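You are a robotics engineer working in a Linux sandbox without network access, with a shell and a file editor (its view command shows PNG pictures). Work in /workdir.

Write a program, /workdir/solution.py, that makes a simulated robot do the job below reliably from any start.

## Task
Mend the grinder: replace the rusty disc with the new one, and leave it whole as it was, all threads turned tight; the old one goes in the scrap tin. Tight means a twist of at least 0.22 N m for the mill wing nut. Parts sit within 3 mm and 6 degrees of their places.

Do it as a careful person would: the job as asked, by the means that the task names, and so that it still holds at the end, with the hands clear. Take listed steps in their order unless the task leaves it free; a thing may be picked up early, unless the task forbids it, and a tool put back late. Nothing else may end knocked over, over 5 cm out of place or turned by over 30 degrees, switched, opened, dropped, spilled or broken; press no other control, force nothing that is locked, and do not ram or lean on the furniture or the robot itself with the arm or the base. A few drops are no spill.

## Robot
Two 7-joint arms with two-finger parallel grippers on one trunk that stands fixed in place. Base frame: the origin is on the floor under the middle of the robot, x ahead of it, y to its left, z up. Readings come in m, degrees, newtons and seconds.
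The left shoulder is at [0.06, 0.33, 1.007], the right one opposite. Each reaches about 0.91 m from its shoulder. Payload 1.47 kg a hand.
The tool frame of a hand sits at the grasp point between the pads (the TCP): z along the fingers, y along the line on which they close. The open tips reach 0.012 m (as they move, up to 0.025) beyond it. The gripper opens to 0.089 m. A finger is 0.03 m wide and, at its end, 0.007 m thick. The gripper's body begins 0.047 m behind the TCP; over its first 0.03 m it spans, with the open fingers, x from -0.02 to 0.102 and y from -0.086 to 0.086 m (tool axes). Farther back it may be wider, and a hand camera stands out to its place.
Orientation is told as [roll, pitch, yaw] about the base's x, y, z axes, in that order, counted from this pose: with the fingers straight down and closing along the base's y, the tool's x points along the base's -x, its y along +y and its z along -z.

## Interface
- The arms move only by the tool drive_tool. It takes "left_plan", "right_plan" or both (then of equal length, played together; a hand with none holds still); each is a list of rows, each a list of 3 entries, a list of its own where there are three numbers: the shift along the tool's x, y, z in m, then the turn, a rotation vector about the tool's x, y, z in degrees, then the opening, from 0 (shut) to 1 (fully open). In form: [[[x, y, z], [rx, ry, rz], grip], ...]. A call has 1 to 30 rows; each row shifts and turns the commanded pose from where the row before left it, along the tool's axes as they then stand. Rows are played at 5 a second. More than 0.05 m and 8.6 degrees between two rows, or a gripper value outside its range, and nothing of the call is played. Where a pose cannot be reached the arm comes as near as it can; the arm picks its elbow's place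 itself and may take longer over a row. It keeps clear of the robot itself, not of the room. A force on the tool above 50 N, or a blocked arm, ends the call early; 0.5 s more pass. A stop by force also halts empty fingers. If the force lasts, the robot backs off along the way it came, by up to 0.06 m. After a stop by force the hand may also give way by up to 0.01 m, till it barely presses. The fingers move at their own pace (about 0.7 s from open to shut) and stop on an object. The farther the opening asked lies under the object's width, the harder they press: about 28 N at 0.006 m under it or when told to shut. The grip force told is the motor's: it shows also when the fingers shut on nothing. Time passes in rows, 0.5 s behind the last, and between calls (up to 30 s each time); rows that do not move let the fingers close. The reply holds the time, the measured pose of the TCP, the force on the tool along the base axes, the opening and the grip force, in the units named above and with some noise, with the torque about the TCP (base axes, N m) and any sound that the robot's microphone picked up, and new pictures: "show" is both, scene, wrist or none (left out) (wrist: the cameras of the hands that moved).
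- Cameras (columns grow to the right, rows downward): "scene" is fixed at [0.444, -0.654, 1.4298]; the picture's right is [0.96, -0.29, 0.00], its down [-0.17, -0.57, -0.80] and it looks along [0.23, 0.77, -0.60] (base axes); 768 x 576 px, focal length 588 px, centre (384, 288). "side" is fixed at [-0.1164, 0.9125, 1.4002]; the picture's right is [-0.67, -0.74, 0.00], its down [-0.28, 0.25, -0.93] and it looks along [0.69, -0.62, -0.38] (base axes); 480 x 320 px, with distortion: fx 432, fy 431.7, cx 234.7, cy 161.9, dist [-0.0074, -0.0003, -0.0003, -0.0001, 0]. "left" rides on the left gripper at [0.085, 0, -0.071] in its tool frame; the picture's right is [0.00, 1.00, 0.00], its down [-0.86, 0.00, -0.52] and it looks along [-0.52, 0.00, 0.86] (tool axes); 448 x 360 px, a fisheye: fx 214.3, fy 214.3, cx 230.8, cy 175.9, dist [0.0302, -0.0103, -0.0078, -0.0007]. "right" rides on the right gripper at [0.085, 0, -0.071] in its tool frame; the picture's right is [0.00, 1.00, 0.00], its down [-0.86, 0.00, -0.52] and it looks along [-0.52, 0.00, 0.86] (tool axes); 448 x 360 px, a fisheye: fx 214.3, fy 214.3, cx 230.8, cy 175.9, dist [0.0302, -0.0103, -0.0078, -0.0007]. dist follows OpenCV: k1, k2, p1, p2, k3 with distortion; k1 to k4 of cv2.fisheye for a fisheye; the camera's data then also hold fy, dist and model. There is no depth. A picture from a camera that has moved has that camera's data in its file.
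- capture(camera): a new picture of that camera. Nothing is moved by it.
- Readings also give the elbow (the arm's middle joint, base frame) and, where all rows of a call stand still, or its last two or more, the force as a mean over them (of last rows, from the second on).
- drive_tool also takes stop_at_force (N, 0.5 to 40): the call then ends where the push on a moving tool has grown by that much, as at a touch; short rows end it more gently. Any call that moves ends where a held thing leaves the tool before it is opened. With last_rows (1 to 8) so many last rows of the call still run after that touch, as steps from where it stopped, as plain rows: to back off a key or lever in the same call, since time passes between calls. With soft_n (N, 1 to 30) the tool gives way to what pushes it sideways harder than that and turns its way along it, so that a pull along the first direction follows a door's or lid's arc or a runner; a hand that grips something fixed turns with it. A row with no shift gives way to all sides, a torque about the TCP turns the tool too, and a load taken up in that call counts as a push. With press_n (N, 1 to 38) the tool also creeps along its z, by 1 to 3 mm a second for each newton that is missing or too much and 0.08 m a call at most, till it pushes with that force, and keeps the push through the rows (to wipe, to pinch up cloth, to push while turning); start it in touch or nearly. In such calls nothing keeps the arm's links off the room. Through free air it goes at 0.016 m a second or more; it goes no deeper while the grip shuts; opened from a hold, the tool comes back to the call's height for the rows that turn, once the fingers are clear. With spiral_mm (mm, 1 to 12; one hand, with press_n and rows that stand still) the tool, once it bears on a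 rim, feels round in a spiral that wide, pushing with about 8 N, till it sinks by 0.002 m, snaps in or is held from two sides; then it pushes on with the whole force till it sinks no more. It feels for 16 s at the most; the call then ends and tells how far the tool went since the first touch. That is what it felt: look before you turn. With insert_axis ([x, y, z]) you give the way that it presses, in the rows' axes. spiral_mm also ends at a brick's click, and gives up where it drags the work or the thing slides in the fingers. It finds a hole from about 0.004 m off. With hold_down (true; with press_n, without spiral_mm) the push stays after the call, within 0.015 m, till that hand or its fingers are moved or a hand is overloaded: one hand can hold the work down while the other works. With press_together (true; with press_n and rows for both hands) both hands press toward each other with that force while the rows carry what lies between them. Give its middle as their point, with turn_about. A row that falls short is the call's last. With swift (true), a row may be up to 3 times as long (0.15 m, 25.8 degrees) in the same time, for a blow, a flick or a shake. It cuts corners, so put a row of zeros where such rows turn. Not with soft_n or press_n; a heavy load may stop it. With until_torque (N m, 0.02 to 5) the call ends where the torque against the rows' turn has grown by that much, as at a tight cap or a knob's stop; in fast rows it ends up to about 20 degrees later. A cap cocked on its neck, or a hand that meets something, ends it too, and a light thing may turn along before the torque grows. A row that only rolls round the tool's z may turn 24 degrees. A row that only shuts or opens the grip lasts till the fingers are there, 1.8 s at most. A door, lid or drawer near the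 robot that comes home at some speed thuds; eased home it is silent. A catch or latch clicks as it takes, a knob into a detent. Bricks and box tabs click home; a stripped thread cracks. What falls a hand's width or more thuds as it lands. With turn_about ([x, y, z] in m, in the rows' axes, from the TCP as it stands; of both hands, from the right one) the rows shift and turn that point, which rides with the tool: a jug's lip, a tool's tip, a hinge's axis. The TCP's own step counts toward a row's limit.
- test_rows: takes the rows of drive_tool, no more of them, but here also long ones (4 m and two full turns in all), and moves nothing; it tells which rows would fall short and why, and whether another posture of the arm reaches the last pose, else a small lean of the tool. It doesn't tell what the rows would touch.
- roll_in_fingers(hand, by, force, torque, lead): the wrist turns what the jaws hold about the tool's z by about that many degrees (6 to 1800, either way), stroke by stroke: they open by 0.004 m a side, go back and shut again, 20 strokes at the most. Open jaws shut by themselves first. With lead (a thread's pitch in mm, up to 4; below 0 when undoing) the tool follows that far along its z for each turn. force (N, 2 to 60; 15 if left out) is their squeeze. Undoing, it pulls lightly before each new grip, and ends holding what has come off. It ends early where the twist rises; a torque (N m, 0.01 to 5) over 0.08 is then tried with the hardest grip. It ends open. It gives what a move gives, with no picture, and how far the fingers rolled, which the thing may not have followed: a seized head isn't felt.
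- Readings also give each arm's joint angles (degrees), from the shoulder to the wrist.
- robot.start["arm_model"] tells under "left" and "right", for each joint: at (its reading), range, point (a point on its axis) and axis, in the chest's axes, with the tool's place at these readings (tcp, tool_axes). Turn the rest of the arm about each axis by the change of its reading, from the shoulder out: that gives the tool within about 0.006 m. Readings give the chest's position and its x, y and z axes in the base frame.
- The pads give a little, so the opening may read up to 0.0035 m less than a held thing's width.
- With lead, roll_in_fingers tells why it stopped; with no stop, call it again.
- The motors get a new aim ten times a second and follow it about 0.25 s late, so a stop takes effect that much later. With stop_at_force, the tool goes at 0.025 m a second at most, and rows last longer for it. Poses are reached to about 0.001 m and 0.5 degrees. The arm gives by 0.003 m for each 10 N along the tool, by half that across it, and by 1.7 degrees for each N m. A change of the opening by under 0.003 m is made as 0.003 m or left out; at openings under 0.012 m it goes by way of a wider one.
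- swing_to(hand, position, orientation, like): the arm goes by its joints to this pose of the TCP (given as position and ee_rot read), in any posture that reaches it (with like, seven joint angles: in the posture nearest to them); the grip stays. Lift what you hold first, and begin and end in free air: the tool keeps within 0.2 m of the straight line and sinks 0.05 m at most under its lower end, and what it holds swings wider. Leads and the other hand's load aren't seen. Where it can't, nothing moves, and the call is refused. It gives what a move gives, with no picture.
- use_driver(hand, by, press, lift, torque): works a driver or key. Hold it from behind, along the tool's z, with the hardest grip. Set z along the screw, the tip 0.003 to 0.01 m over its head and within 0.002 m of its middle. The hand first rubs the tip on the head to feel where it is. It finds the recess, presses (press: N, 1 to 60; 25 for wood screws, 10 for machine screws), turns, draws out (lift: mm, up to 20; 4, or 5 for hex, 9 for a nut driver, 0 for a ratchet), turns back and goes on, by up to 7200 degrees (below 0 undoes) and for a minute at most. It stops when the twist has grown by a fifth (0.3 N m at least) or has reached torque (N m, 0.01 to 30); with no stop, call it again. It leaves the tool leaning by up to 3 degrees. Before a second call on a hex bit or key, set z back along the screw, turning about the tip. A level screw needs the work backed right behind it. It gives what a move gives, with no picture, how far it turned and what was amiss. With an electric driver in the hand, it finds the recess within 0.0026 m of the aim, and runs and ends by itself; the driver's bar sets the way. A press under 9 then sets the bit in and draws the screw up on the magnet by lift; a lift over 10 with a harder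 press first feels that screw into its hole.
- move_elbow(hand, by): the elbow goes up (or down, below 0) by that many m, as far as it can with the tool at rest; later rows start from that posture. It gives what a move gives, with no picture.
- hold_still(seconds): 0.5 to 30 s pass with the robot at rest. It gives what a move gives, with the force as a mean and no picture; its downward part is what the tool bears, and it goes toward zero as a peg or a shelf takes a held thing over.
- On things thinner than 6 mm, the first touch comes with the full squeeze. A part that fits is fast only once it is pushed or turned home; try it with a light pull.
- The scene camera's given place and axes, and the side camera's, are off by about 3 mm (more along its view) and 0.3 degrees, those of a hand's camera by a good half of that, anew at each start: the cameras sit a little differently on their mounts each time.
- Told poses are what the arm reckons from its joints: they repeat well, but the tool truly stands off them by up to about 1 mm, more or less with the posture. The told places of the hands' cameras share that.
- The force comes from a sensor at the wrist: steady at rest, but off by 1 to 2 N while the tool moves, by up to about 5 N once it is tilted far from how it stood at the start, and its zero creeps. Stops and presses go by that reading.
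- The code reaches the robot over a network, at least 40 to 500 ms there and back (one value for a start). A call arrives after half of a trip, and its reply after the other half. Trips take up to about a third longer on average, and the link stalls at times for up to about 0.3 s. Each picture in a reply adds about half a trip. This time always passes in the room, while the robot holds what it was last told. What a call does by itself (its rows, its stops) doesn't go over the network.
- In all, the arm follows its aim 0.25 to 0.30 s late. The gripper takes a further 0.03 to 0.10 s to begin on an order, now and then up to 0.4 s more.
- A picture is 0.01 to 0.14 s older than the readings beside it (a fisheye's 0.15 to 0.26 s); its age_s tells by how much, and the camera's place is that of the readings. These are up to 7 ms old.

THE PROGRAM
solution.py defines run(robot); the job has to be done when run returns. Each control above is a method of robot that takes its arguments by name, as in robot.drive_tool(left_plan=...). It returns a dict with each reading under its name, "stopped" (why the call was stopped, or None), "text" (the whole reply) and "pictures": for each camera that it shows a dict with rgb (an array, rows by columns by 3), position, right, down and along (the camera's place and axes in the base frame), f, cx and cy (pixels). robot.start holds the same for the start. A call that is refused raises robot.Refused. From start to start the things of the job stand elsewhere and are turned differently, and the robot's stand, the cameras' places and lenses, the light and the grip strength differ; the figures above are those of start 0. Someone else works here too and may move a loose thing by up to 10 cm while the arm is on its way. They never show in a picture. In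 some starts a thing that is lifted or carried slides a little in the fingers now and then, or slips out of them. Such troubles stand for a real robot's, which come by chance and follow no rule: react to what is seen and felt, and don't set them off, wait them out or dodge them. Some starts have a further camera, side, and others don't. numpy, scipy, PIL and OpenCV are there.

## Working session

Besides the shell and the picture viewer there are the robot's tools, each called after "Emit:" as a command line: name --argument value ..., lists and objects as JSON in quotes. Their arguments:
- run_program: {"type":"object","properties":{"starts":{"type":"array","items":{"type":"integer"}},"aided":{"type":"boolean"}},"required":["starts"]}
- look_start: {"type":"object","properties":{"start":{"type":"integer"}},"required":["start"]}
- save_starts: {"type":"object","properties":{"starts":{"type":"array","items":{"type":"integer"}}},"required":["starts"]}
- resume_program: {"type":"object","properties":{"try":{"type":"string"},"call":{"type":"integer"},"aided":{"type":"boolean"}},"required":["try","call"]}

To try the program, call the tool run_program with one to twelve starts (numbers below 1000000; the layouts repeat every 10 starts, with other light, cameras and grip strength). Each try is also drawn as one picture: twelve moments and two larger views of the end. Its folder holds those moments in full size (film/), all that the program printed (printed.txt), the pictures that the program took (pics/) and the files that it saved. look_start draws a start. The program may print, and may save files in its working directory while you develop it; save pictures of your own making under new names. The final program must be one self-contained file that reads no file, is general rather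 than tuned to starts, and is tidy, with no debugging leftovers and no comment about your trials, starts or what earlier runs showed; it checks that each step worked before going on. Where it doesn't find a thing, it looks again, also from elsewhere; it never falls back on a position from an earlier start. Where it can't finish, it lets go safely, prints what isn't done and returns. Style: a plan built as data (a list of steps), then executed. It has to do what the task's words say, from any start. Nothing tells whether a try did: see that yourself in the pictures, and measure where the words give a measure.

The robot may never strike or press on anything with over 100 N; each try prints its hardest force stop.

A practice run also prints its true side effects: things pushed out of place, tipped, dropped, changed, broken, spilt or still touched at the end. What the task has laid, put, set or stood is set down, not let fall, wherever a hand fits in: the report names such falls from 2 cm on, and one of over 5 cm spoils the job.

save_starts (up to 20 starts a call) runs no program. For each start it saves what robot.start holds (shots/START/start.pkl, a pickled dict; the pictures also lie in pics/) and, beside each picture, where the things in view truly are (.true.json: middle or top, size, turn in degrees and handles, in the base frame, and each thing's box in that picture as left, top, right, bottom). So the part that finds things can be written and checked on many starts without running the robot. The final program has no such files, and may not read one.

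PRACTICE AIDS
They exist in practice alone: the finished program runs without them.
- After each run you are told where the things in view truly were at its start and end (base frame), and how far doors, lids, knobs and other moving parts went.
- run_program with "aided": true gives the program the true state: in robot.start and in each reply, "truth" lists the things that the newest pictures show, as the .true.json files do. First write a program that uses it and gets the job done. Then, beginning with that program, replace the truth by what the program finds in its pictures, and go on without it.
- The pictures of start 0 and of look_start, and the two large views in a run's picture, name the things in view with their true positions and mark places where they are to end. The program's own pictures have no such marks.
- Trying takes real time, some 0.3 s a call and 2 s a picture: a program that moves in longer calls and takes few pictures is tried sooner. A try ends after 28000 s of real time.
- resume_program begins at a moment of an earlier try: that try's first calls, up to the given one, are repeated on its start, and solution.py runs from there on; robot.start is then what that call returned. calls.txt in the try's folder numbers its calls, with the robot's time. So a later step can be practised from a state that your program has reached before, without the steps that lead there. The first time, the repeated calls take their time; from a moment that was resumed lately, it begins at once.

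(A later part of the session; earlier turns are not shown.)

```bash
cd /workdir/dev; sed -n 1,420p src/e.py
```

```text
# ---------------------------------------------------------------- the job

SPARE_OPENING = 0.018


class Grip:
    """A way to take a part: by the point z on its axis, at one of these yaws from the part's.

    Where room is short, the hand may lean, or stand off that point across the fingers.
    """
    sidestep = 0.0

    def __init__(self, yaws, z, width, leans=range(-28, 29, 7), shifts=()):
        self.yaws, self.z, self.width, self.leans, self.shifts = np.array(yaws), z, width, leans, shifts
        self.hand = hand_shape(width + SPARE_OPENING, whole=True)

    def stance(self, shape, pose, yaw):
        return stance_of(pose * Pose(self.z * UP, turn([0, 0, yaw - pose.yaw]) @ FINGERS_DOWN), yaw)

    def beside(self, s):
        """Where the hand comes down for a grasp at this stance."""
        return s + np.r_[self.sidestep * pose_of(s).R[:2, 0], 0, 0, 0, 0]


class SideGrip(Grip):
    """The same for a fallen part. The finger tips go down to the board, and stand ahead of that point by so much."""

    def __init__(self, yaws, z, width, ahead=0.0, lean=0):
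        super().__init__(yaws, z, width, leans=())
        self.ahead, self.lean = ahead, lean

    def stance(self, shape, pose, yaw):
        p = pose.put(self.z * UP) + self.ahead * np.cross(pose.R[:, 0], UP)
        p[2] = shape.bounds(pose)[0][2] + tip_length(self.width) + corner_dip(self.lean) + 0.5 * MM
        return stance(p, yaw, self.lean * turn([0, 0, yaw])[:2, 0])


class RimGrip(Grip):
    """For an upturned disc. It only just fits between the jaws, so they come down beside it and slide on."""
    sidestep = 0.035

    def stance(self, shape, pose, yaw):
        return stance(pose.put(self.z * UP), yaw)


class UnderGrip(Grip):
    """For an upturned yoke: by its bar, from underneath."""

    def stance(self, shape, pose, yaw):
        return stance_of(pose * Pose(self.z * UP, yaw=pose.yaw - yaw + 180), yaw)


def side_grips(z, width, height):
    """Across its axis with its top toward the camera and its foot standing out of the jaws; or by its two ends."""
    return [SideGrip(yaws, z, width, 0.006) for yaws in ((90,), (75, 105))] + [SideGrip((0, 180), height / 2, height)]


ALL_ROUND = range(0, 360, 15)
BY_HUB = Grip((0, 180), 0.027, 0.0168, shifts=(-0.01, 0.01))
BY_WING_TIPS = Grip((90, 270), 0.028, 0.037, shifts=(-0.01, 0.01))
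BY_BAR, BY_BOSS = Grip((0, 180), 0.026, 0.024), Grip(ALL_ROUND, 0.035, 0.0215)
# The best grip comes first.
GRIPS = {NUT: [BY_HUB, BY_WING_TIPS], YOKE: [BY_BAR, BY_BOSS], CUP: [Grip(ALL_ROUND, 0.027, 0.026)],
         DISC: [Grip(range(30, 360, 60), 0.037, 0.028)]}
SIDE_GRIPS = {NUT: side_grips(0.016, 0.0364, 0.0216), YOKE: side_grips(0.019, 0.0215, 0.034),
              CUP: side_grips(0.014, 0.026, 0.016)}
UPTURNED_GRIPS = {NUT: SIDE_GRIPS[NUT], CUP: [SideGrip(ALL_ROUND, 0.008, 0.026, lean=18)],
                  DISC: [RimGrip(ALL_ROUND, -0.002, 0.0865, leans=())], YOKE: [UnderGrip((0, 180), -0.018, 0.024)]}


@dataclass(eq=False)
class Part:
    name: str
    shape: Shape
    material: str
    seat: Pose       # its place in the grinder
    entry: float     # how far above its seat it first meets the shaft or the studs
    symmetry: float  # the turn after which it looks the same
    mounted: bool = True
    rise: float = 0.0  # how high it stands over its seat, when mounted
    pose: Pose = None  # where it was last seen, when not
    spot: Pose = None  # a place on the board that is kept free for it
    lost: bool = False

    @property
    def fallen(self):
        return not self.mounted and self.pose is not None and self.pose.tilt > (90 if self.shape is DISC else 45)

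    @property
    def upside_down(self):
        """Whether it lies so, and is too large to be tipped over by one hand."""
        return self.fallen and (self.shape is DISC or (self.shape is YOKE and self.pose.tilt > 150))

    @property
    def grips(self):
        if self.fallen:
            return (UPTURNED_GRIPS if self.upside_down or self.pose.tilt > 150 else SIDE_GRIPS)[self.shape]
        return GRIPS[self.shape][:1] if self.mounted else GRIPS[self.shape]


@dataclass
class Grasp:
    stance: np.ndarray
    grip: Grip
    yaw: float      # the tool's, counted from the part's
    stretch: float  # the lean that it takes to reach so far
    room: float     # round the hand

    @property
    def cramped(self):
        return self.room < MIN_ROOM


def make_parts():
    def seat(z, x=0):
        return Pose((x * MM, 0, z * MM))

    parts = [
        Part("first wing nut", NUT, "steel", seat(126, -STUD_X), 0.016, 180),
        Part("second wing nut", NUT, "steel", seat(126, STUD_X), 0.016, 180),
        Part("yoke", YOKE, "red", seat(118), 0.024, 180),
        Part("thrust cup", CUP, "brass", seat(100), 0.006, 15),
        Part("rusty disc", DISC, "rust", seat(79), 0.027, 60),
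        Part("new disc", DISC, "steel", seat(79), 0.027, 60, mounted=False),
    ]
    return {part.name: part for part in parts}


LOOKOUTS = [stance((0.56, y, 1.03), 170, (25, 0)) for y in (0.16, 0.38, -0.02)]
HANDOVER = stance((0.42, 0.02, 1.06), 180, (0, -90))
GOOD_FIT = 0.55      # share of edge points met, from which a thing counts as seen
SURE_FIT = 0.72
GOOD_TINT = 0.38     # the same for the share of its pixels that have its tint
SURE_RANGE = 0.35    # a view from farther off is not enough to tell how a lost part lies
SAFE_HEIGHT = 0.195  # of the TCP over the board: a held part clears the grinder
LOW_HEIGHT = 0.085   # the same, for everything else on the board
HOVER = 0.032        # over a grasp, for a close look
MAX_SLIDE = 0.033    # how far a part may slide down the fingers and still hang in them
PAST_WINGS = 0.05    # the opening at which the jaws turn round a wing nut
WOUND = 60           # the shoulder's turn from which, on reaching out, the elbow may swing wide into the room
MAX_LEAN = 15
STEEP = 68           # the lean at which a part that was taken on its side stands well enough to fall upright
MIN_ROOM, AMPLE_ROOM = 2 * MM, 20 * MM
SEATED = 4 * MM
PITCH = 1.25 * MM
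THREAD = 8 * MM      # how far a nut runs from its first thread to its seat
SNUG, TIGHT = 0.14, 0.34  # N m; the latter has a margin over the 0.22 asked for
BOARD_THICKNESS = 0.01
TIN_SIZE, TIN_FLOOR, TIN_RIM = np.array([0.15, 0.13]), 0.004, 0.022


class Job:
    def __init__(self, robot):
        self.arms = self.left, self.right = Arm(robot, "left"), Arm(robot, "right")
        self.parts = make_parts()
        self.grinder = self.home = self.board = self.tin = None
        self.blocked = []   # points where something unknown was felt
        self.failed = []    # grasps of loose parts that didn't work
        self.caught = None  # the pose of a part that was found caught on the grinder
        self.scrapped = False

    # ------------------------------------------------------------ what is where

    @property
    def level(self):
        return self.grinder.p[2]

    def place_of(self, part):
        return (self.grinder * part.seat).moved(part.rise * UP) if part.mounted else part.pose

    def assembly(self):
        return [(BODY, Pose())] + [(p.shape, p.seat.moved(p.rise * UP)) for p in self.parts.values() if p.mounted]

    def covered(self, part):
        """Whether another part sits in this one's seat, or over it."""
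        return any(p.mounted and p is not part and p.shape is not NUT and p.seat.p[2] >= part.seat.p[2]
                   for p in self.parts.values())

    def loose_parts(self):
        return [p for p in self.parts.values() if not (p.mounted or p.lost or (p.material == "rust" and self.scrapped))]

    def solids(self, but=None, view=None):
        """Everything known as [(shape, pose)], apart from one thing; a held part only for a view of it."""
        loads = [arm.load for arm in self.arms]
        solids = [] if but is BODY else [(BODY, self.grinder)]
        solids += [(p.shape, self.place_of(p)) for p in self.parts.values()
                   if p is not but and p not in loads and not p.lost and self.place_of(p)]
        if view:
            solids += [(arm.load.shape, arm.tool * arm.held) for arm in self.arms if arm.load and arm.load is not but]
        return solids

    def obstacles(self, but):
        """Points on everything but this part."""
        solids = self.solids(but) + [(TIN, self.tin)] * (self.tin is not None)
        return np.vstack([pose.put(shape.points) for shape, pose in solids] + self.blocked)

    def on_board(self, p):
        """How far inside the board's edge a point is."""
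        return cv2.pointPolygonTest(self.board, (float(p[0]), float(p[1])), True)

    def in_tin(self, p, margin=0.0):
        return self.tin is not None and np.all(np.abs(self.tin.inverse().put(p)[:2]) < TIN_SIZE / 2 - margin)

    def on_top(self, p):
        """Whether a point is as high as the grinder's plate or yoke."""
        return p[2] > self.level + 0.06

    def perches(self):
        """Places on top of the grinder where a small part may come to lie."""
        mounted = [part.shape for part in self.parts.values() if part.mounted]
        on_yoke = [(x, 0, 126) for x in (-50, -25, 25, 50) if YOKE in mounted]
        return self.grinder.put(MM * np.array([*circle(30, 86 if DISC in mounted else 79, n=8), *on_yoke]))

    def floors(self, p):
        """The levels at which a thing may lie here."""
        if self.on_top(p):
            return [p[2]]
        if self.in_tin(p):
            return [self.level + TIN_FLOOR]
        return [self.level] + [self.level - BOARD_THICKNESS] * (self.on_board(p) < 0.01)

    def other(self, arm):
        return self.right if arm is self.left else self.left

    # ------------------------------------------------------------ seeing

    def spot_grinder(self, view):
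        """Find the whole grinder by its red yoke; how large it looks tells how far it is."""
        eye = view.camera.p
        for patch, length, _ in view.patches("red", eye[2] - 0.25, bridge=25)[:3]:
            tops = [eye + (patch.p - eye) * shown / length for shown in np.arange(0.11, 0.172, 0.004)]
            poses = [Pose(top - 0.124 * UP, yaw=patch.yaw + angle) for top in tops for angle in (-2, 2, 178, 182)]
            pose = view.match(BODY, poses, grid(0.016, 0.0025))
            pose, share = fit([view], self.assembly(), pose, ANY_HEIGHT, reaches=(5, 4, 3, 2, 2))
            if share > GOOD_FIT:
                self.grinder = pose
                return True
        return False

    def sight_grinder(self, view, radius=0.006):
        others = self.solids(BODY, view)
        pose = view.match(BODY, turned(self.grinder, np.arange(-radius, radius * 1.01, 0.006) * 500),
                          grid(radius, max(0.0015, radius / 40)), others)
        pose, share = fit_one(view, BODY, pose, LEVEL, [(s, pose * at) for s, at in self.assembly()[1:]] + others)
        seen = share > GOOD_FIT and view.in_sight(pose.put(BODY.points), []).mean() > 0.3
        if seen:
            self.grinder = pose
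        return seen

    def sight_mounted(self, view, part):
        """Look for a part on its shaft or studs; notes how high it stands, and how a nut or a lost disc is turned."""
        others, seat = self.solids(part, view), self.grinder * part.seat
        turns = part.shape is NUT or (part.shape is DISC and part.lost)
        poses = turned(seat, range(0, part.symmetry, 6)) if turns else [seat]
        pose = view.match(part.shape, poses, np.outer(np.arange(-MM, part.entry + 2 * MM, MM), UP), others)
        pose, share = fit_one(view, part.shape, pose, (0.3, 0.3, 3, 0, 0, 0 if part.shape is CUP else 5), others)
        rise = pose.p[2] - seat.p[2]
        if share < (SURE_FIT if part.lost and part.shape is NUT else GOOD_FIT) and part.shape is not CUP:
            return False  # the cup's edges are too faint to go by
        if rise < -SEATED or view.tinted(part.shape, pose, part.material)[0] < GOOD_TINT:
            return False
        if part.name == "new disc" and not view.smooth(pose.put(circle(32, 7, n=144) * MM), others):
            return False  # the grooved plate under it has the same outline and tint
        if turns:
            part.seat = Pose(part.seat.p, yaw=pose.yaw - self.grinder.yaw)
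        part.mounted, part.lost, part.rise = True, False, rise if rise > SEATED else 0.0
        return True

    def fit_loose(self, view, part, seed, others):
        """The best fit of a part that rests near the seed in one of its ways: its score and its pose."""
        best = (0.0, seed)
        for z, (shape, rest) in product(self.floors(seed.p), RESTS[part.shape]):
            propped = 0 < rest.tilt < 45
            if best[0] > SURE_FIT and (propped or (shape in (DISC, YOKE) and rest.tilt > 150)):
                continue
            angles = np.arange(0, 360, 10) if rest.tilt else np.arange(0, part.symmetry, 6)
            if shape is YOKE:
                angles = np.add.outer((0, 180) if rest.tilt else 0, range(-6, 7, 3)).ravel()
            poses = [Pose((*seed.p[:2], z), yaw=seed.yaw + angle) * rest for angle in angles]
            pose = view.match(shape, poses, grid(0.015, 0.0015), others)
            play = PROPPED if propped else LEVEL if view.mount.any() else NEAR_LEVEL
            pose, share = fit_one(view, shape, pose, play, others)
            points = pose.put(shape.points)
            apart = min(other.gap(at.inverse().put([points.mean(0)])) for other, at in others) > 2 * MM
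            if apart and view.in_sight(points, others).mean() > 0.6:
                on, around = view.tinted(shape, pose, part.material)  # a piece of some larger thing may fit as well
                doubt = max(0.6 - on, 0) if self.on_top(pose.p) else around * (1 if part.lost else 0.5)
                score = share - doubt - 0.04 * bool(rest.tilt)
                if shape is CUP:  # its outline fits either way up, so its hollow decides
                    score += 0.22 * max(pose.R[:, 2] @ unit(pose.p - view.camera.p), 0)
                if shape is YOKE and rest.tilt < 150:  # the same, and its steel knob decides
                    score -= max(0.3 - 0.6 * view.tinted(KNOB, pose, "steel")[0], 0)
                if score > best[0] and (part.shape is NUT or on > GOOD_TINT):
                    best = score, pose.moved((z - shape.bounds(pose)[0][2]) * UP)
        return best

    def sight_loose(self, view, part):
        """Look for a part off the grinder, first where it was, then wherever its tint shows."""
        others = self.solids(part, view)
        if self.caught and part.pose is self.caught and not part.lost:
            return fit_one(view, part.shape, part.pose, (1, 1, 1, 1, 1, 1), others)[1] > GOOD_FIT
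        size = np.ptp(part.shape.points, axis=0)
        thin, bridge = {DISC: (6, 3), YOKE: (3, 25), CUP: (3, 3), NUT: (2, 5)}[part.shape]
        patches = view.patches(part.material, self.level + size[2] / 2, others, thin, bridge)
        seeds = [seed for seed, length, _ in patches if 0.35 < length / size[0] < 1.6 and self.on_board(seed.p) > -0.15]
        if part.pose:
            low, high = part.shape.bounds(part.pose)
            last = Pose((*(low + high)[:2] / 2, self.level if part.lost else low[2]), yaw=part.pose.yaw)
            seeds = [last] + sorted(seeds[:10], key=lambda seed: norm(seed.p - last.p))
        score, pose = GOOD_FIT, None
        for seed in seeds[:8]:
            if score < SURE_FIT:
                score, pose = max((score, pose), self.fit_loose(view, part, seed, others), key=itemgetter(0))
        if pose:
            part.pose, part.mounted, part.lost = pose, False, False
        return pose is not None

    def sight_perched(self, views, part):
        """Look for a small part on the grinder. There is much there that looks like it, so all views have to agree."""
        others, found = self.solids(part), [(0.0, None)]
        for view, p in product(views, self.perches()):
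            score, pose = self.fit_loose(view, part, Pose(p), others)
            if score > GOOD_FIT:
                shape = min(RESTS[part.shape], key=lambda rest: abs(rest[1].tilt - pose.tilt))[0]
                found.append(fit(views, [(shape, Pose())], pose, LEVEL, others)[::-1])
        share, pose = max(found, key=itemgetter(0))
        if share > GOOD_FIT:
            part.pose, part.lost = pose, False
        return share > GOOD_FIT

    def sight_caught(self, views, part):
        """The same for a large part, which may have come to rest at any angle."""
        others, seat, best = self.solids(part), self.grinder.put(self.parts["new disc"].seat.p), GOOD_FIT
        starts = [Pose(0.11 * UP), *(Pose(p * MM, turn([40, 0, 0])) for p in circle(55, 85, n=4))]
        for start in starts:
            for guess in fit_outline(views, part.shape, part.material, self.grinder * start):
                pose, share = fit(views, [(part.shape, Pose())], guess, ANY_WAY, others, FAR_REACHES)
                shown = np.mean([view.in_sight(pose.put(part.shape.points), others) for view in views])
                if share > best and shown > 0.5 and norm(pose.p - seat) > 0.012:  # or else it is the plate
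                    best, part.pose, part.lost, self.caught = share, pose, False, pose
        return best > GOOD_FIT

    def sight_part(self, view, part):
        """Look for a part where it is thought to be; a lost one may have fallen onto its seat, if that is open."""
        if self.covered(part):
            return self.sight_grinder(view) if part.mounted else self.sight_loose(view, part)
        if part.mounted or (part.lost and norm(self.grinder.p - view.camera.p) < SURE_RANGE):
            if self.sight_grinder(view) and self.sight_mounted(view, part):
                return True
        return not part.mounted and self.sight_loose(view, part)

    def sight_tin(self, view):
        others = self.solids(view=view)
        for patch, length, _ in view.patches("blue", self.level + TIN_RIM, bridge=15)[:2]:
            seeds = turned(Pose((*patch.p[:2], self.level), yaw=patch.yaw), (-4, 0, 4, 86, 90, 94))
            pose = view.match(TIN, seeds + [self.tin] * (self.tin is not None), grid(0.04, 0.003), others)
            pose, share = fit_one(view, TIN, pose, ANY_HEIGHT, others, reaches=FAR_REACHES)
            if length > 0.08 and share > 0.8 and view.in_sight(pose.put(TIN.points), others).mean() > 0.35:
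                self.tin = Pose((*pose.p[:2], self.level), pose.R)
                return True
        return False

    def sight_held(self, arm, view):
        """Measure how the part lies in the jaws.

        On a small part a slide down the fingers looks like a shift across them; if large, it is taken for a slide.
        """
        shape, axes, before = arm.load.shape, view.tool.R, view.tool * arm.held
        poses = turned(before, {NUT: range(-24, 25, 6), YOKE: (-3, 0, 3)}.get(shape, [0]))
        turns = {CUP: (0.3, 0, 0), NUT: (0.3, 1, 8), YOKE: (0.3, 1, 2), DISC: (0.3, 1, 0.3)}[shape]

        def measure(across, down):
            shifts = np.meshgrid(across * np.linspace(-1, 1, 9), np.linspace(-4, 4, 11), down * np.linspace(0, 2, 5))
            pose = view.match(shape, poses, np.stack(shifts, -1).reshape(-1, 3) * MM @ axes.T)
            return fit_one(view, shape, pose, (across, 1.5, down, *turns), axes=axes)

        small = shape in (CUP, NUT)
        pose, share = measure(3, 0.1 if small else 3)
        if small and (share < 0.7 or abs((pose.p - before.p) @ axes[:, 0]) > 1.8 * MM):
            slid, slid_share = measure(0.3, 3)
            if slid_share > share - 0.05:
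                pose, share = slid, slid_share
        if share > GOOD_FIT:
            arm.held = view.tool.inverse() * pose
        return share > GOOD_FIT

    def over(self, arm, place, yaw=0):
        """A stance from which to look down on a place."""
        p = np.r_[place.p[:2], self.level + SAFE_HEIGHT]
        return arm.drawn_in(stance(p, arm.easy_yaw(p) + yaw))

    def search(self, arm, name, sight, last_place=None):
        """Look from one place after another till sight(view) finds the thing."""
        spots = [self.over(arm, last_place, yaw) for yaw in (0, 100, -100) if last_place]
        for spot in spots + [s * (1, arm.side, 1, arm.side, 1, 1) for s in LOOKOUTS]:
            self.travel(arm, spot)
            if sight(arm.look()):
                return
        raise Setback(f"the {name} is nowhere to be seen")

    def look_round(self):
        """Three views of the grinder, from all round."""
        arm, views = self.left, []
        over = self.grinder.p + (SAFE_HEIGHT + 0.005) * UP
        for yaw in arm.easy_yaw(over) + np.array([-100, 0, 100]):
            self.travel(arm, arm.drawn_in(stance(over, yaw)))
            views.append(arm.look())
        return views

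    def find_grinder(self):
        """Look for the grinder afresh. Where someone else has put it, that is its place from now on."""
        before = self.grinder
        self.search(self.left, "grinder", lambda view: self.sight_grinder(view, 0.11), before)
        if self.home is not None and norm(self.grinder.p - before.p) > 0.02:
            self.home = self.home.moved(self.grinder.p - before.p, (0, 0, self.grinder.yaw - before.yaw))

    def find_part(self, part):
        """Look for a part round its last place and from afar, then on top of the grinder, then under it."""
        def sight(view):
            seen = self.sight_part(view, part)
```

```bash
cd /workdir/dev; sed -n 420,790p src/e.py
```

```text
            seen = self.sight_part(view, part)
            if seen and not part.mounted and norm(part.pose.p - view.camera.p) > SURE_RANGE:
                glimpse, part.lost = part.pose, True
                self.travel(arm, self.over(arm, glimpse))
                seen = self.sight_loose(arm.look(), part) and norm(part.pose.p - glimpse.p) < 0.04
            if not seen:
                part.pose, part.lost = place, True
            return seen

        place = self.place_of(part)
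        if part.mounted:
            self.find_grinder()
            if self.covered(part):
                return
        part.pose, part.mounted, part.lost = place, False, True
        arm = self.left if place.p[1] > -0.05 else self.right
        try:
            self.search(arm, part.name, sight, place)
        except Setback:
            if norm(place.p[:2] - self.grinder.p[:2]) > 0.3:
                raise
            sight_on_top = self.sight_perched if part.shape in (NUT, CUP) else self.sight_caught
            if not sight_on_top(self.look_round(), part):
                self.slide_away_from(part)
                self.search(arm, part.name, sight, place)

    # ------------------------------------------------------------ moving about

    def rest(self, arm):
        home = stance((0.38, 0.38 * arm.side, 1.06), np.clip(arm.aim[3], *(150 * np.array([-1, 1]) + 180 * arm.side)))
        if norm(arm.aim[:3] - home[:3]) > 0.02:
            self.cross(arm, home)

    def unwind(self, arm):
        self.rest(arm)
        with suppress(arm.robot.Refused):
            arm.unwind()

    def travel(self, arm, goal):
        """Go to a stance over the table, with the other arm out of the way and the elbow kept in."""
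        self.rest(self.other(arm))
        if abs(arm.joints[0]) > WOUND and not arm.load:
            self.unwind(arm)
        self.cross(arm, goal)

    def cross(self, arm, goal):
        """Go up, across and down, no higher than what stands on the way calls for. Steep leans change aloft."""
        start = arm.aim
        if self.grinder is None or (norm(goal[:2] - start[:2]) < 0.01 and norm(goal[3:] - start[3:]) < 10):
            return arm.go(goal)
        near = norm(along(start[:2], goal[:2], 0.01) - self.grinder.p[:2]).min() < 0.23
        z = self.level + (SAFE_HEIGHT if near or max(norm(start[4:]), norm(goal[4:])) > 45 else LOW_HEIGHT)

        def way_up(s):
            high = arm.drawn_in(raised(s, z - s[2])) if s[2] < z else s
            return [high, arm.drawn_in(stance(high[:3], high[3]))] if norm(s[4:]) > 45 else [high]

        arm.go(*way_up(start), *way_up(goal)[::-1], goal)

    def clearance(self, hand, s, points):
        """The room round the hand on its way down to this stance, and from whatever stands beyond the board."""
        tool = pose_of(s)
        corners = np.maximum(tool.put(np.vstack(hand.hulls[-4:-1]))[:, :2], (self.grinder.p[0], -np.inf))
        near = np.vstack([points[norm(points[:, :2] - s[:2]) < 0.16 + 0.003 * norm(s[4:])], s[:3] - UP])
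        lowered = np.vstack([near - drop * UP for drop in (0, 0.03, 0.06, 0.09, 0.12)])
        return min(hand.gap(tool.inverse().put(lowered)), 0.07 + min(map(self.on_board, corners)), AMPLE_ROOM)

    def grasps(self, arm, part):
        """All grasps of a part, each with the effort it takes: lean, a turned wrist, a poor grip, lack of reach."""
        pose = self.place_of(part)
        easy = arm.easy_yaw(pose.p)
        for rank, grip in enumerate(part.grips):
            yaws = easy + wrap(pose.yaw + grip.yaws - easy)
            leans, shifts = ((), ()) if part.mounted else (grip.leans, grip.shifts)
            for yaw in yaws[np.abs(yaws - easy) < 160]:
                plain, forward = grip.stance(part.shape, pose, yaw), turn([0, 0, yaw])[:2, 0]
                outward = forward * np.sign(forward @ arm.outward(plain))
                stretch = max(norm(arm.leaned(s, outward) - s) for s in (plain, grip.beside(plain)))
                for lean, shift in product((stretch, *leans), (0, *shifts)):
                    s = plain + np.r_[shift * forward, corner_dip(lean), 0, lean * outward]
                    spare = arm.spare_reach(s)
                    if (lean, shift) == (stretch, 0) or spare > 0:
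                        effort = abs(lean) + abs(yaw - easy) / 60 + 20 * rank + 25 * bool(shift) + 500 * (spare < -0.01)
                        yield effort, Grasp(s, grip, yaw - pose.yaw, stretch, AMPLE_ROOM)

    def grasp_for(self, arm, part, planned=None):
        """The best grasp of a part: with little effort, room round the hand and little change of plan."""
        points = self.obstacles(part)
        points = points[points[:, 2] > part.shape.bounds(self.place_of(part))[0][2] + 3 * MM]  # not what it lies on
        best, least_cost = None, np.inf
        for cost, grasp in sorted(self.grasps(arm, part), key=itemgetter(0)):
            cost += norm(grasp.stance[3:] - planned.stance[3:]) / 3 if planned else 0
            cost += 50 * sum(grasp.grip is bad.grip and abs(grasp.stance[3] - bad.stance[3]) < 20
                             for bad in self.failed if norm(grasp.stance[:3] - bad.stance[:3]) < 0.02)
            if cost < least_cost:
                if not part.mounted:
                    grasp.room = self.clearance(grasp.grip.hand, grasp.stance, points)
                cost += np.interp(grasp.room, (-0.01, 0.99 * MIN_ROOM, MIN_ROOM, AMPLE_ROOM), (400, 120, 18, 0))
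                if cost < least_cost:
                    best, least_cost = grasp, cost
        return best

    def landing(self, arm, part):
        """How a part is set down with the tool at yaw 0: its pose, and the holds [(hand, tool)] that need room there.

        A fallen part is tipped toward upright if the hold allows it: onto its side, and from there onto its foot.
        """
        grips = GRIPS if arm.load is not part or not part.fallen else UPTURNED_GRIPS if part.upside_down else SIDE_GRIPS
        best = grips[part.shape][0]

        def best_hold(pose):
            return best.hand, pose_of(best.stance(part.shape, pose, pose.yaw + best.yaws[0]))

        if arm.load is not part:
            rest = Pose(yaw=-best.yaws[0])
            return rest, [best_hold(rest)]
        if part.fallen:
            tipping = STEEP if part.pose.tilt < 105 else min(STEEP, part.pose.tilt - 85)
            lean = -tipping if abs(arm.held.R[1, 2]) < 0.7 and not part.upside_down else 0
            rest = part.shape.resting(pose_of(stance((0, 0, 0), 0, (lean, 0))).R @ arm.held.R)
        else:
            rest = Pose(yaw=-stance_of(arm.held.inverse(), 0)[3])
        holds = [(hand_shape(arm.width + SPARE_OPENING, whole=True), rest * arm.held.inverse())]
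        return rest, holds + [best_hold(rest)] * (rest.tilt > 45)

    def free_spot(self, arm, part, wish):
        """A pose on bare board for a part, as near to the wish as there is room, and the tool's yaw there."""
        kept = [p.spot.put(p.shape.points) for p in self.parts.values() if p.spot and p is not part]
        seats = [(self.grinder * p.seat).put(p.shape.points) for p in self.parts.values()]
        points = np.vstack([self.obstacles(part), *seats, *kept])
        nearest, (rest, holds) = cKDTree(points[:, :2]), self.landing(arm, part)
        places = [p for p in self.grinder.p + grid(0.6, 0.01) if self.on_board(p) > 0.025 and not self.in_tin(p)
                  and arm.spare_reach(stance(p + LOW_HEIGHT * UP, 0)) > 0]
        for gap, edge, room in ((0.015 if part.shape is DISC else 0.036, 0.008, 0.015), (0.012, -0.01, 0.015),
                                (0.006, -0.025, 0.006)):
            for p in sorted(places, key=lambda p: norm(p[:2] - wish[:2])):
                easy = arm.easy_yaw(p)
                for yaw in easy + np.array([0, 30, -30, 60, -60, 90, -90]):
                    spot = Pose(p, yaw=yaw)
                    outline = (spot * rest).put(part.shape.points)[:, :2]
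                    if nearest.query(outline)[0].min() > gap and min(map(self.on_board, outline)) > edge:
                        stances = [(hand, stance_of(spot * tool, yaw)) for hand, tool in holds]
                        if all(abs(s[3] - easy) < 155 and arm.spare_reach(s) > 0
                               and self.clearance(hand, s, points) > room for hand, s in stances):
                            return spot * rest, yaw
        raise Setback(f"there is no free place for the {part.name}")

    def carrying_to(self, arm, pose, near_yaw):
        """The stance that brings the held part to this pose, or to one that looks the same."""
        options = [stance_of(alike * arm.held.inverse(), near_yaw)
                   for alike in turned(pose, np.arange(0, 360, arm.load.symmetry))]
        return min(options, key=lambda s: abs(s[3] - near_yaw))

    # ------------------------------------------------------------ taking and leaving parts

    def reach_for(self, arm, part):
        """Look at the part from close by, then put the open jaws round it."""
        planned = self.grasp_for(arm, part)
        for _ in range(6):
            if planned.cramped and self.make_room(arm, part, planned):
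                planned = self.grasp_for(arm, part)
                continue
            arm.opening = planned.grip.width + SPARE_OPENING
            self.travel(arm, arm.drawn_in(raised(planned.stance, HOVER)))
            seen = self.sight_part(arm.look(), part)
            if not seen:
                self.find_part(part)
            grasp = self.grasp_for(arm, part, planned)
            change = grasp.stance - planned.stance
            if (seen and grasp.grip is planned.grip and (planned.cramped or not grasp.cramped)
                    and norm(change[:2]) < 0.012 and norm(change[3:]) < 25):
                break
            planned = grasp
        else:
            raise Setback(f"the hand doesn't get at the {part.name}")
        beside = grasp.grip.beside(grasp.stance)
        arm.go(raised(beside, HOVER if grasp.cramped else 0.025))
        stopped = arm.feel(beside, 4) or (grasp.grip.sidestep and arm.feel(grasp.stance, 8))
        if stopped and (arm.now[2] > grasp.stance[2] + 2.5 * MM or norm((arm.now - grasp.stance)[:2]) > 0.008):
            self.failed += [grasp] * (not part.mounted)
            raise Setback(f"the fingers met something beside the {part.name}")
        return grasp

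    def take(self, arm, part, grasp):
        """Shut the jaws on a part and lift it free."""
        if arm.opening:
            arm.jaws(0)
        if abs(arm.width - grasp.grip.width) > 0.003:
            self.failed += [grasp] * (not part.mounted)
            part.lost = part.mounted and part.shape is DISC  # it may stand turned on its shaft
            raise Setback(f"the fingers missed the {part.name}")
        part.pose = self.place_of(part)
        held = arm.tool.inverse() * part.pose.moved(rotvec=(0, 0, arm.now[3] - grasp.yaw - part.pose.yaw))
        arm.load, arm.held = part, held.moved((0, -held.put(grasp.grip.z * UP)[1], 0))
        mounted, part.mounted = part.mounted, False
        lift = max(part.entry - part.rise, 0) if mounted else part.entry * (part.pose is self.caught)
        if arm.feel(raised(arm.aim, 0.005 + lift), 10):
            part.mounted = mounted
            self.let_go(arm)
            raise Setback(f"the {part.name} doesn't come free")

    def pick(self, arm, part):
        """Get a part into the jaws, upright: a nut is run off its stud, and what has fallen over is stood up first."""
        for _ in range(6):
            if arm.load is not part:
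                self.line_up(part)
                grasp = self.reach_for(arm, part)
                if part.mounted and part.shape is NUT and part.rise < THREAD + SEATED:
                    self.unscrew(part, grasp)
                self.take(arm, part, grasp)
            if part.pose.tilt < 5 or (part.upside_down and (arm is self.right or part.material == "rust")):
                return
            if part.upside_down:
                self.turn_over(part)
            else:
                self.set_down(arm, self.parking)
        raise Setback(f"the {part.name} doesn't stay upright")

    def let_go(self, arm):
        """Open the jaws and draw the hand back over the part."""
        if arm.load:
            arm.load.pose, arm.load = arm.tool * arm.held, None
        if not arm.opening:
            arm.jaws(arm.width + SPARE_OPENING)
        arm.go(arm.drawn_in(raised(arm.aim, HOVER)))

    def lower(self, arm, goal, slack):
        """Feel the held part down till it bears. Tells whether it did so at this stance, or at most so much higher.

        An early touch may also mean that the part has slid down the fingers, so the next try counts on that.
        """
        if not arm.feel(raised(goal, -MAX_SLIDE - 0.01), 2.5):
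            return False
        early = arm.now[2] - goal[2]
        arm.held = arm.tool.inverse() * (arm.tool * arm.held).moved(-early * UP)
        return early < slack

    def set_down(self, arm, wish):
        part = arm.load
        pose, yaw = self.free_spot(arm, part, wish)
        part.spot = None
        self.travel(arm, raised(self.carrying_to(arm, pose, yaw), MAX_SLIDE))
        slack = 0.018 if part.fallen else 0.007 if self.sight_held(arm, arm.look()) else 0.028
        goal = self.carrying_to(arm, pose, arm.aim[3])
        arm.go(raised(goal, MAX_SLIDE))
        if not self.lower(arm, goal, slack):
            self.blocked.append(pose.put(part.shape.points))
            raise Setback(f"the {part.name} didn't meet the board")
        self.let_go(arm)
        if not self.sight_loose(arm.look(), part):
            self.find_part(part)

    def bring_to(self, arm, part):
        """If the part lies too far for this arm, have the other one put it nearer."""
        other = self.other(arm)
        if arm.load is part:
            return
        if other.load is part or self.grasp_for(arm, part).stretch > max(MAX_LEAN, self.grasp_for(other, part).stretch):
            self.pick(other, part)
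            self.set_down(other, arm.shoulder)

    def turn_over(self, part):
        """Hold an upturned part out sideways, and have the right hand take it by its top and stand it on the board."""
        giver, taker, grip = self.left, self.right, GRIPS[part.shape][-1]
        self.stand_clear()
        giver.go(HANDOVER)
        part.pose, taker.opening = giver.tool * giver.held, grip.width + SPARE_OPENING
        goal = min((stance_of(part.pose * Pose(grip.z * UP, turn([0, 0, yaw]) @ FINGERS_DOWN), -180)
                    for yaw in grip.yaws), key=lambda s: abs(s[3] + 180))
        apart = np.r_[0.06 * part.pose.R[:, 2], 0, 0, 0]
        taker.go(goal + apart)
        taker.feel(goal, 4)
        taker.jaws(0)
        if abs(taker.width - grip.width) < 0.005:
            giver.load, taker.load, taker.held = None, part, pose_of(goal).inverse() * part.pose
        (giver if taker.load else taker).jaws(FULL_OPENING)
        giver.go(HANDOVER - apart)
        self.stand_clear()
        if not taker.load:
            raise Setback(f"the right hand missed the {part.name}")
        part.pose = taker.tool * taker.held
        self.set_down(taker, giver.shoulder)

    def insert(self, part, depth):
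        """Put a part on its shaft or studs, till it rests this high over its seat."""
        arm, home = self.left, depth + min(part.entry - depth - 0.003, 0.006)
        if not arm.load and not self.on_top(self.place_of(part).p):
            self.draw_near()
        self.bring_to(arm, part)
        self.pick(arm, part)

        def over_seat(height):
            near_yaw = 180 if part.shape is NUT else self.grinder.yaw % 360 - 90
            if part.shape is YOKE:  # the same way round as it was, if the wrist turns so far
                near_yaw = np.clip(stance_of(self.grinder * arm.held.inverse(), 180)[3], 130, 230)
            return self.carrying_to(arm, (self.grinder * Pose(part.seat.p)).moved(height * UP), near_yaw)

        def rise():
            return (arm.tool * arm.held).p[2] - self.level - part.seat.p[2]

        for _ in range(3):
            if arm.spare_reach(over_seat(part.entry + 0.004)) < -0.005:
                self.set_down(arm, self.parking)
                raise Setback(f"the {part.name} couldn't be brought over its seat")
            self.travel(arm, arm.drawn_in(over_seat(part.entry + 0.012)))
            part.pose = arm.tool * arm.held
            view = arm.look()
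            if not self.sight_held(arm, view):
                self.set_down(arm, self.parking)
                raise Setback(f"the {part.name} lay askew in the fingers")
            if not self.sight_grinder(view):
                self.find_grinder()
                continue
            arm.go(over_seat(part.entry + 0.004))
            arm.feel(over_seat(depth - 0.004), 3.5)
            if rise() > home:
                arm.play([arm.aim] * 3, press_n=6, spiral_mm=3)
            if rise() < home:
                part.mounted, part.rise, part.seat = True, depth, Pose(part.seat.p)
                return self.let_go(arm)
            arm.feel(raised(arm.aim, part.entry + 0.005 - rise()), 10)
        self.set_down(arm, self.parking)  # for a fresh hold
        raise Setback(f"the {part.name} doesn't go on")

    def confirm_seated(self, part):
        if not self.sight_part(self.left.look(), part):
            self.find_part(part)
        if not part.mounted or part.rise:
            raise Setback(f"the {part.name} doesn't sit in its place")

    def line_up(self, part):
        """A disc has play on its shaft. If it stands turned, turn it back till their flats lie side by side."""
        arm = self.left
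        if part.shape is DISC and part.mounted and abs(wrap(part.seat.yaw, part.symmetry)) > 2:
            self.reach_for(arm, part)
            if not part.mounted:
                raise Setback(f"the {part.name} isn't on its shaft")
            arm.jaws(0)
            goal = raised(arm.aim, 0, -wrap(part.seat.yaw, part.symmetry))
            if arm.play(arm.line(goal, angle=2), until_torque=TIGHT):
                raise Setback(f"the {part.name} doesn't turn on its shaft")
            part.seat = Pose(part.seat.p)
            self.let_go(arm)

    def reach_for_shaft(self):
        self.find_grinder()
        arm, p = self.left, self.grinder.p + 0.112 * UP
        easy = arm.easy_yaw(p)
        goal, arm.opening = arm.leaned(stance(p, easy + wrap(self.grinder.yaw + 30 - easy, 60))), 0.03
        self.travel(arm, arm.drawn_in(raised(goal, 2 * HOVER)))
        if arm.feel(goal, 4):
            raise Setback("the fingers met something beside the shaft")
        return goal

    def slide_grinder(self, shift, angle=0.0):
        """Take the whole grinder by its yoke, its disc or its bare shaft, and slide it over the board."""
        arm, handles = self.left, [part for part in self.parts.values() if part.mounted and part.shape in (YOKE, DISC)]
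        start = self.reach_for(arm, handles[0]).stance if handles else self.reach_for_shaft()
        arm.jaws(0)
        arm.feel(arm.drawn_in(start + np.r_[shift + 0.002 * unit(shift), 0, angle, 0, 0]), 25)
        led = self.grinder = self.grinder.moved(np.r_[arm.now[:2] - start[:2], 0], (0, 0, arm.now[3] - start[3]))
        arm.play([arm.now])  # takes the strain off the arm
        self.let_go(arm)
        if not self.sight_grinder(arm.look()):
            self.find_grinder()
        if handles and handles[0].shape is DISC:  # the grinder may have swung round under it
            handles[0].seat = handles[0].seat.moved(rotvec=(0, 0, led.yaw - self.grinder.yaw))
            self.line_up(handles[0])

    def make_room(self, arm, part, grasp):
        """Move what is in the way of a grasp, be it the grinder or a loose part. Tells whether anything was moved."""
```

```bash
cd /workdir/dev; sed -n 790,1110p src/e.py
```

```text
        """Move what is in the way of a grasp, be it the grinder or a loose part. Tells whether anything was moved."""
        def in_the_way(solids):
            points = np.vstack([pose.put(shape.points) for shape, pose in solids])
            return self.clearance(grasp.grip.hand, grasp.stance, points) < MIN_ROOM

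        if not self.on_top(grasp.stance) and in_the_way((shape, self.grinder * at) for shape, at in self.assembly()):
            self.slide_away_from(part)
            return True
        for other in self.loose_parts():
            if other is not part and in_the_way([(other.shape, other.pose)]) and not self.grasp_for(arm, other).cramped:
                self.pick(arm, other)
                self.set_down(arm, self.parking)
                return True
        return False

    def slide_away_from(self, part):
        """Slide the grinder away from a part that lies too close to it, or may lie hidden under it."""
        things = [(p.shape, p.pose) for p in self.loose_parts()] + [(TIN, self.tin)]
        body = self.grinder.put(BODY.points)

        def gaps(shift):
            back = self.grinder.moved(shift).inverse()
            return np.array([BODY.gap((back * pose).put(shape.points)) for shape, pose in things])

        def distance(shift):
            to_body = norm((body + shift - part.pose.p)[:, :2])
            return to_body.min() + to_body.mean()

        least = np.minimum(gaps(0 * UP), 0.015) - MM
        for shift in sorted(grid(0.08, 0.01), key=distance, reverse=True):
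            p = self.grinder.p + shift
            if (distance(shift) > distance(0) + 0.02 and norm(p - self.home.p) < 0.14 and p[0] < self.home.p[0] + 0.01
                    and self.on_board(p) > 0.06 and self.left.spare_reach(stance(p + 0.15 * UP, 0)) > 0
                    and all(np.all(gaps(k * shift) > least) for k in np.linspace(1, 0.1, 10))):
                return self.slide_grinder(shift[:2])
        raise Setback(f"the grinder can't be slid clear of the {part.name}")

    def stroke(self, axis, yaw, angle, **options):
        """Turn a wing nut from this yaw on, following its thread. axis is the TCP's place, and is kept true."""
        arm = self.left
        start = stance(axis, yaw)
        if abs(arm.aim[3] - yaw) > 5:
            arm.jaws(PAST_WINGS)
            arm.go(start)
        if arm.opening:
            arm.jaws(0)
        if abs(arm.width - BY_HUB.width) > 0.004:
            raise Setback("the fingers lost the wing nut")
        stopped = arm.play(arm.line(raised(start, PITCH * angle / 360, angle), step=0.9 * MM, angle=22.5), **options)
        axis += np.r_[0.1 * MM * np.clip(arm.force[:2], -5, 5), PITCH * (arm.now[3] - yaw) / 360]
        return stopped

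    def lifts_off(self):
        """Pull lightly on the held nut. Rubbing on its stud may end a pull too, so go on as long as it rises."""
        arm = self.left
        for _ in range(5):
            before = arm.now[2]
            if not arm.feel(raised(arm.aim, 0.004), 2, step=0.001):
                break
            if arm.now[2] < before + 0.6 * MM:
                return False
        return True

    def unscrew(self, nut, grasp):
        """Run a nut off its stud. One that fell onto its first thread is locked there till it has been turned on."""
        arm, axis, yaw = self.left, grasp.stance[:3].copy(), grasp.stance[3]
        seated = self.level + nut.seat.p[2] + BY_HUB.z
        locked = nut.rise > THREAD / 2
        for count in range(26):
            low, high = arm.yaw_range
            axis[2] = min(axis[2], seated + THREAD + MM)
            if locked:
                self.stroke(axis, yaw + 180 * (yaw - 45 < low), -45, until_torque=SNUG)
                yaw = arm.now[3]
            yaw -= 180 * (yaw - 180 > low)
            guard = {"until_torque": SNUG} if count or nut.rise else {}
            locked = self.stroke(axis, yaw, min(180, high - yaw), **guard)
            yaw, nut.rise = arm.now[3], axis[2] - seated
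            if nut.rise > 0.8 * THREAD and self.lifts_off():
                nut.rise = arm.now[2] - seated
                return
        raise Setback(f"the {nut.name} doesn't come off its thread")

    def tighten(self, axis):
        """Turn a snug nut on by small steps, feeling the twist at rest after each. Tells whether it came tight."""
        arm = self.left
        yaw = arm.aim[3] + 180 * (arm.aim[3] - arm.yaw_range[0] < 85)
        for _ in range(25):
            self.stroke(axis, yaw, -3)
            yaw = arm.aim[3]
            if arm.twist > TIGHT and np.median([arm.twist, arm.twist_at_rest(), arm.twist_at_rest()]) > TIGHT:
                return True
        return False

    # ------------------------------------------------------------ the steps

    def survey(self):
        def sight(view):
            if self.spot_grinder(view):
                self.board = board_outline(view, self.grinder, self.solids())
            if self.board is not None:
                self.sight_loose(view, disc)
                self.sight_tin(view)
            return self.board is not None

        disc = self.parts["new disc"]
        self.search(self.left, "grinder", sight)
        if not disc.pose:
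            self.search(self.left, disc.name, lambda view: self.sight_loose(view, disc))
        if not self.tin:
            self.search(self.right, "scrap tin", self.sight_tin)

    def measure(self):
        """Views from all round tell how the camera sits on the hand; a touch on the knob tells the height."""
        arm, views = self.left, self.look_round()
        if not all(self.sight_grinder(view, 0.012) for view in (views[0], views[2], views[1])):
            self.search(arm, "grinder", self.spot_grinder)
            raise Setback("the grinder isn't where it was seen")
        self.grinder, share = fit(views, self.assembly(), self.grinder, ANY_HEIGHT, (), FAR_REACHES, MOUNT_PLAY)
        if share < GOOD_FIT:
            raise Setback("the views of the grinder don't agree")
        touch = arm.leaned(stance(self.grinder.p + (KNOB_TOP * MM + tip_length(0)) * UP, arm.aim[3]))
        arm.opening = 0
        arm.go(raised(touch, 0.02), raised(touch, 0.012))
        if not arm.feel(raised(touch, -0.009), 2, step=0.0015):
            raise Setback("the fingers didn't meet the grinder's knob")
        error = arm.now[2] - touch[2]
        arm.mount[2] -= error / MM
        self.grinder = self.home = self.grinder.moved(error * UP)
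        arm.go(raised(touch, 0.015))

    def draw_near(self):
        """Slide the grinder toward the arm as far as it takes to work on both nuts from straight above."""
        for _ in range(3):
            studs = self.grinder.put([(x * MM, 0, SAFE_HEIGHT + 0.005) for x in (-STUD_X, STUD_X)])
            spare, far = min(((self.left.spare_reach(stance(p, 0)), p) for p in studs), key=itemgetter(0))
            if spare > -0.003:
                return
            self.slide_grinder((spare - 0.005) * self.left.outward(far))
        raise Setback("the grinder stays out of reach")

    @property
    def parking(self):
        return self.grinder.p + (-0.05, 0.2, 0)

    def keep_spots(self):
        """Share out the bare board, the large parts first."""
        if self.arm_for_tin() is self.right:
            disc = self.parts["rusty disc"]
            disc.spot = self.free_spot(self.left, disc, self.right.shoulder)[0]
        yoke = self.parts["yoke"]
        yoke.spot = self.free_spot(self.left, yoke, self.parking)[0]

    def take_off(self, name):
        part = self.parts[name]
        if part.mounted:
            self.draw_near()
        self.bring_to(self.left, part)
        self.pick(self.left, part)
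        self.set_down(self.left, self.parking)

    def take_off_old_disc(self):
        arm, disc = self.left, self.parts["rusty disc"]
        if disc.mounted:
            self.pick(arm, disc)
        if self.arm_for_tin() is arm:
            self.scrap()
        else:
            self.pick(arm, disc)
            self.set_down(arm, self.right.shoulder)

    def put_on(self, name):
        part = self.parts[name]
        if not part.mounted or part.rise:
            self.insert(part, 0)
        self.confirm_seated(part)
        self.line_up(part)

    def screw_on(self, name):
        arm, nut = self.left, self.parts[name]
        if not nut.mounted or nut.rise > THREAD + SEATED:
            self.insert(nut, THREAD)
        grasp = self.reach_for(arm, nut)
        if not nut.mounted:
            raise Setback(f"the {name} fell off its stud")
        axis, yaw = grasp.stance[:3].copy(), grasp.stance[3]
        for _ in range(22):
            low, high = arm.yaw_range
            yaw += 180 * (yaw + 180 < high)
            axis[2] = max(axis[2], self.level + nut.seat.p[2] + BY_HUB.z)
            if self.stroke(axis, yaw, -min(180, yaw - low), until_torque=SNUG) and self.tighten(axis):
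                break
            yaw = arm.now[3]
        else:
            raise Setback(f"the {name} doesn't come tight")
        self.let_go(arm)
        self.confirm_seated(nut)

    def put_back(self):
        for _ in range(3):
            shift, angle = (self.home.p - self.grinder.p)[:2], wrap(self.home.yaw - self.grinder.yaw)
            if norm(shift) < 0.015 and abs(angle) < 12:
                return
            self.slide_grinder(shift, angle)
        raise Setback("the grinder doesn't go back to its place")

    def over_tin(self, arm):
        p = self.tin.p + (TIN_FLOOR + GRIPS[DISC][0].z) * UP
        return arm.leaned(stance(p - np.r_[0.005 * arm.outward(p), 0], arm.easy_yaw(p)))

    def arm_for_tin(self):
        left, right = (norm(self.over_tin(arm)[4:]) for arm in self.arms)
        return self.left if left <= max(10, right) else self.right

    def scrap(self):
        disc = self.parts["rusty disc"]
        if self.scrapped:
            return
        arm = self.arm_for_tin()
        self.bring_to(arm, disc)
        self.pick(arm, disc)
        for _ in range(4):
            planned = self.over_tin(arm)
            self.travel(arm, arm.drawn_in(raised(planned, 0.06)))
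            view = arm.look()
            self.sight_held(arm, view)
            if not self.sight_tin(view):
                self.search(arm, "scrap tin", self.sight_tin, self.tin)
            if norm(self.over_tin(arm)[:2] - planned[:2]) < 0.015:
                break
        else:
            raise Setback("the scrap tin doesn't keep its place")
        goal = self.over_tin(arm)
        goal[:2] += self.tin.p[:2] - 0.005 * arm.outward(goal) - (pose_of(goal) * arm.held).p[:2]
        goal[2] += self.level + TIN_FLOOR - (pose_of(goal) * arm.held).put(DISC.points)[:, 2].min()
        self.travel(arm, arm.drawn_in(raised(goal, MAX_SLIDE)))
        if not self.lower(arm, goal, 0.008):
            raise Setback("the rusty disc didn't meet the tin's floor")
        self.let_go(arm)
        view = arm.look()
        self.sight_tin(view)
        if not self.sight_loose(view, disc):
            self.find_part(disc)
        if not self.in_tin(disc.pose.p, 0.04):
            raise Setback("the rusty disc doesn't lie in the tin")
        self.scrapped = True

    def stand_clear(self):
        for arm in self.arms:
            self.rest(arm)

    # ------------------------------------------------------------ after a setback

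    def recover(self):
        """Empty jaws open and draw back, and a lost part is looked for; a part that is held stays held."""
        for arm in self.arms:
            if self.grinder and arm.aim[0] > 0.45 and not arm.load:
                with suppress(Setback):  # a joint at its end may cut this short
                    self.let_go(arm)
            if abs(arm.joints[0]) > 2 * WOUND:
                self.unwind(arm)
        for part in self.parts.values():
            if part.lost:
                self.find_part(part)

    def give_up(self):
        """Set down what is held and take the hands clear, as far as that goes."""
        for arm in self.arms:
            for _ in range(3):
                with suppress(Setback, arm.robot.Refused):
                    if arm.load:
                        self.set_down(arm, arm.aim)
                    elif arm.aim[0] > 0.45:
                        self.let_go(arm)
                    break
            with suppress(Setback, arm.robot.Refused):
                self.rest(arm)


PLAN = [
    ("find the grinder, the new disc and the scrap tin", Job.survey),
    ("measure the grinder", Job.measure),
    ("bring the grinder within reach", Job.draw_near),
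    ("choose places for the parts", Job.keep_spots),
    ("take off the first wing nut", Job.take_off, "first wing nut"),
    ("take off the second wing nut", Job.take_off, "second wing nut"),
    ("take off the yoke", Job.take_off, "yoke"),
    ("take off the thrust cup", Job.take_off, "thrust cup"),
    ("take off the rusty disc", Job.take_off_old_disc),
    ("put on the new disc", Job.put_on, "new disc"),
    ("put on the thrust cup", Job.put_on, "thrust cup"),
    ("put on the yoke", Job.put_on, "yoke"),
    ("screw the first wing nut tight", Job.screw_on, "first wing nut"),
    ("screw the second wing nut tight", Job.screw_on, "second wing nut"),
    ("put the rusty disc in the scrap tin", Job.scrap),
    ("slide the grinder back to its place", Job.put_back),
    ("take the hands clear", Job.stand_clear),
]
ATTEMPTS = 5


def run(robot):
    job = Job(robot)
    for index, (words, step, *arguments) in enumerate(PLAN):
        for attempt in range(ATTEMPTS):
            try:
                if attempt:
                    job.recover()
                step(job, *arguments)
                break
            except (Setback, robot.Refused) as setback:
                print(f"{words}: {setback}")
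        else:
            job.give_up()
            print("Not done: " + "; ".join(entry[0] for entry in PLAN[index:]))
            return
    print("The grinder is mended and the rusty disc lies in the scrap tin.")
```

```bash
cd /workdir; ls; ls tries | tail -20 2>/dev/null; ls -d */*060* */060* 2>/dev/null
```

```text
__pycache__
dev
pics
runs
shots
solution.py
start0
runs/060_start163
runs/060_start163
runs/060_start164
runs/060_start164
runs/060_start168
runs/060_start168
runs/060_start8
runs/060_start8ls: cannot access 'tries': No such file or directory
```

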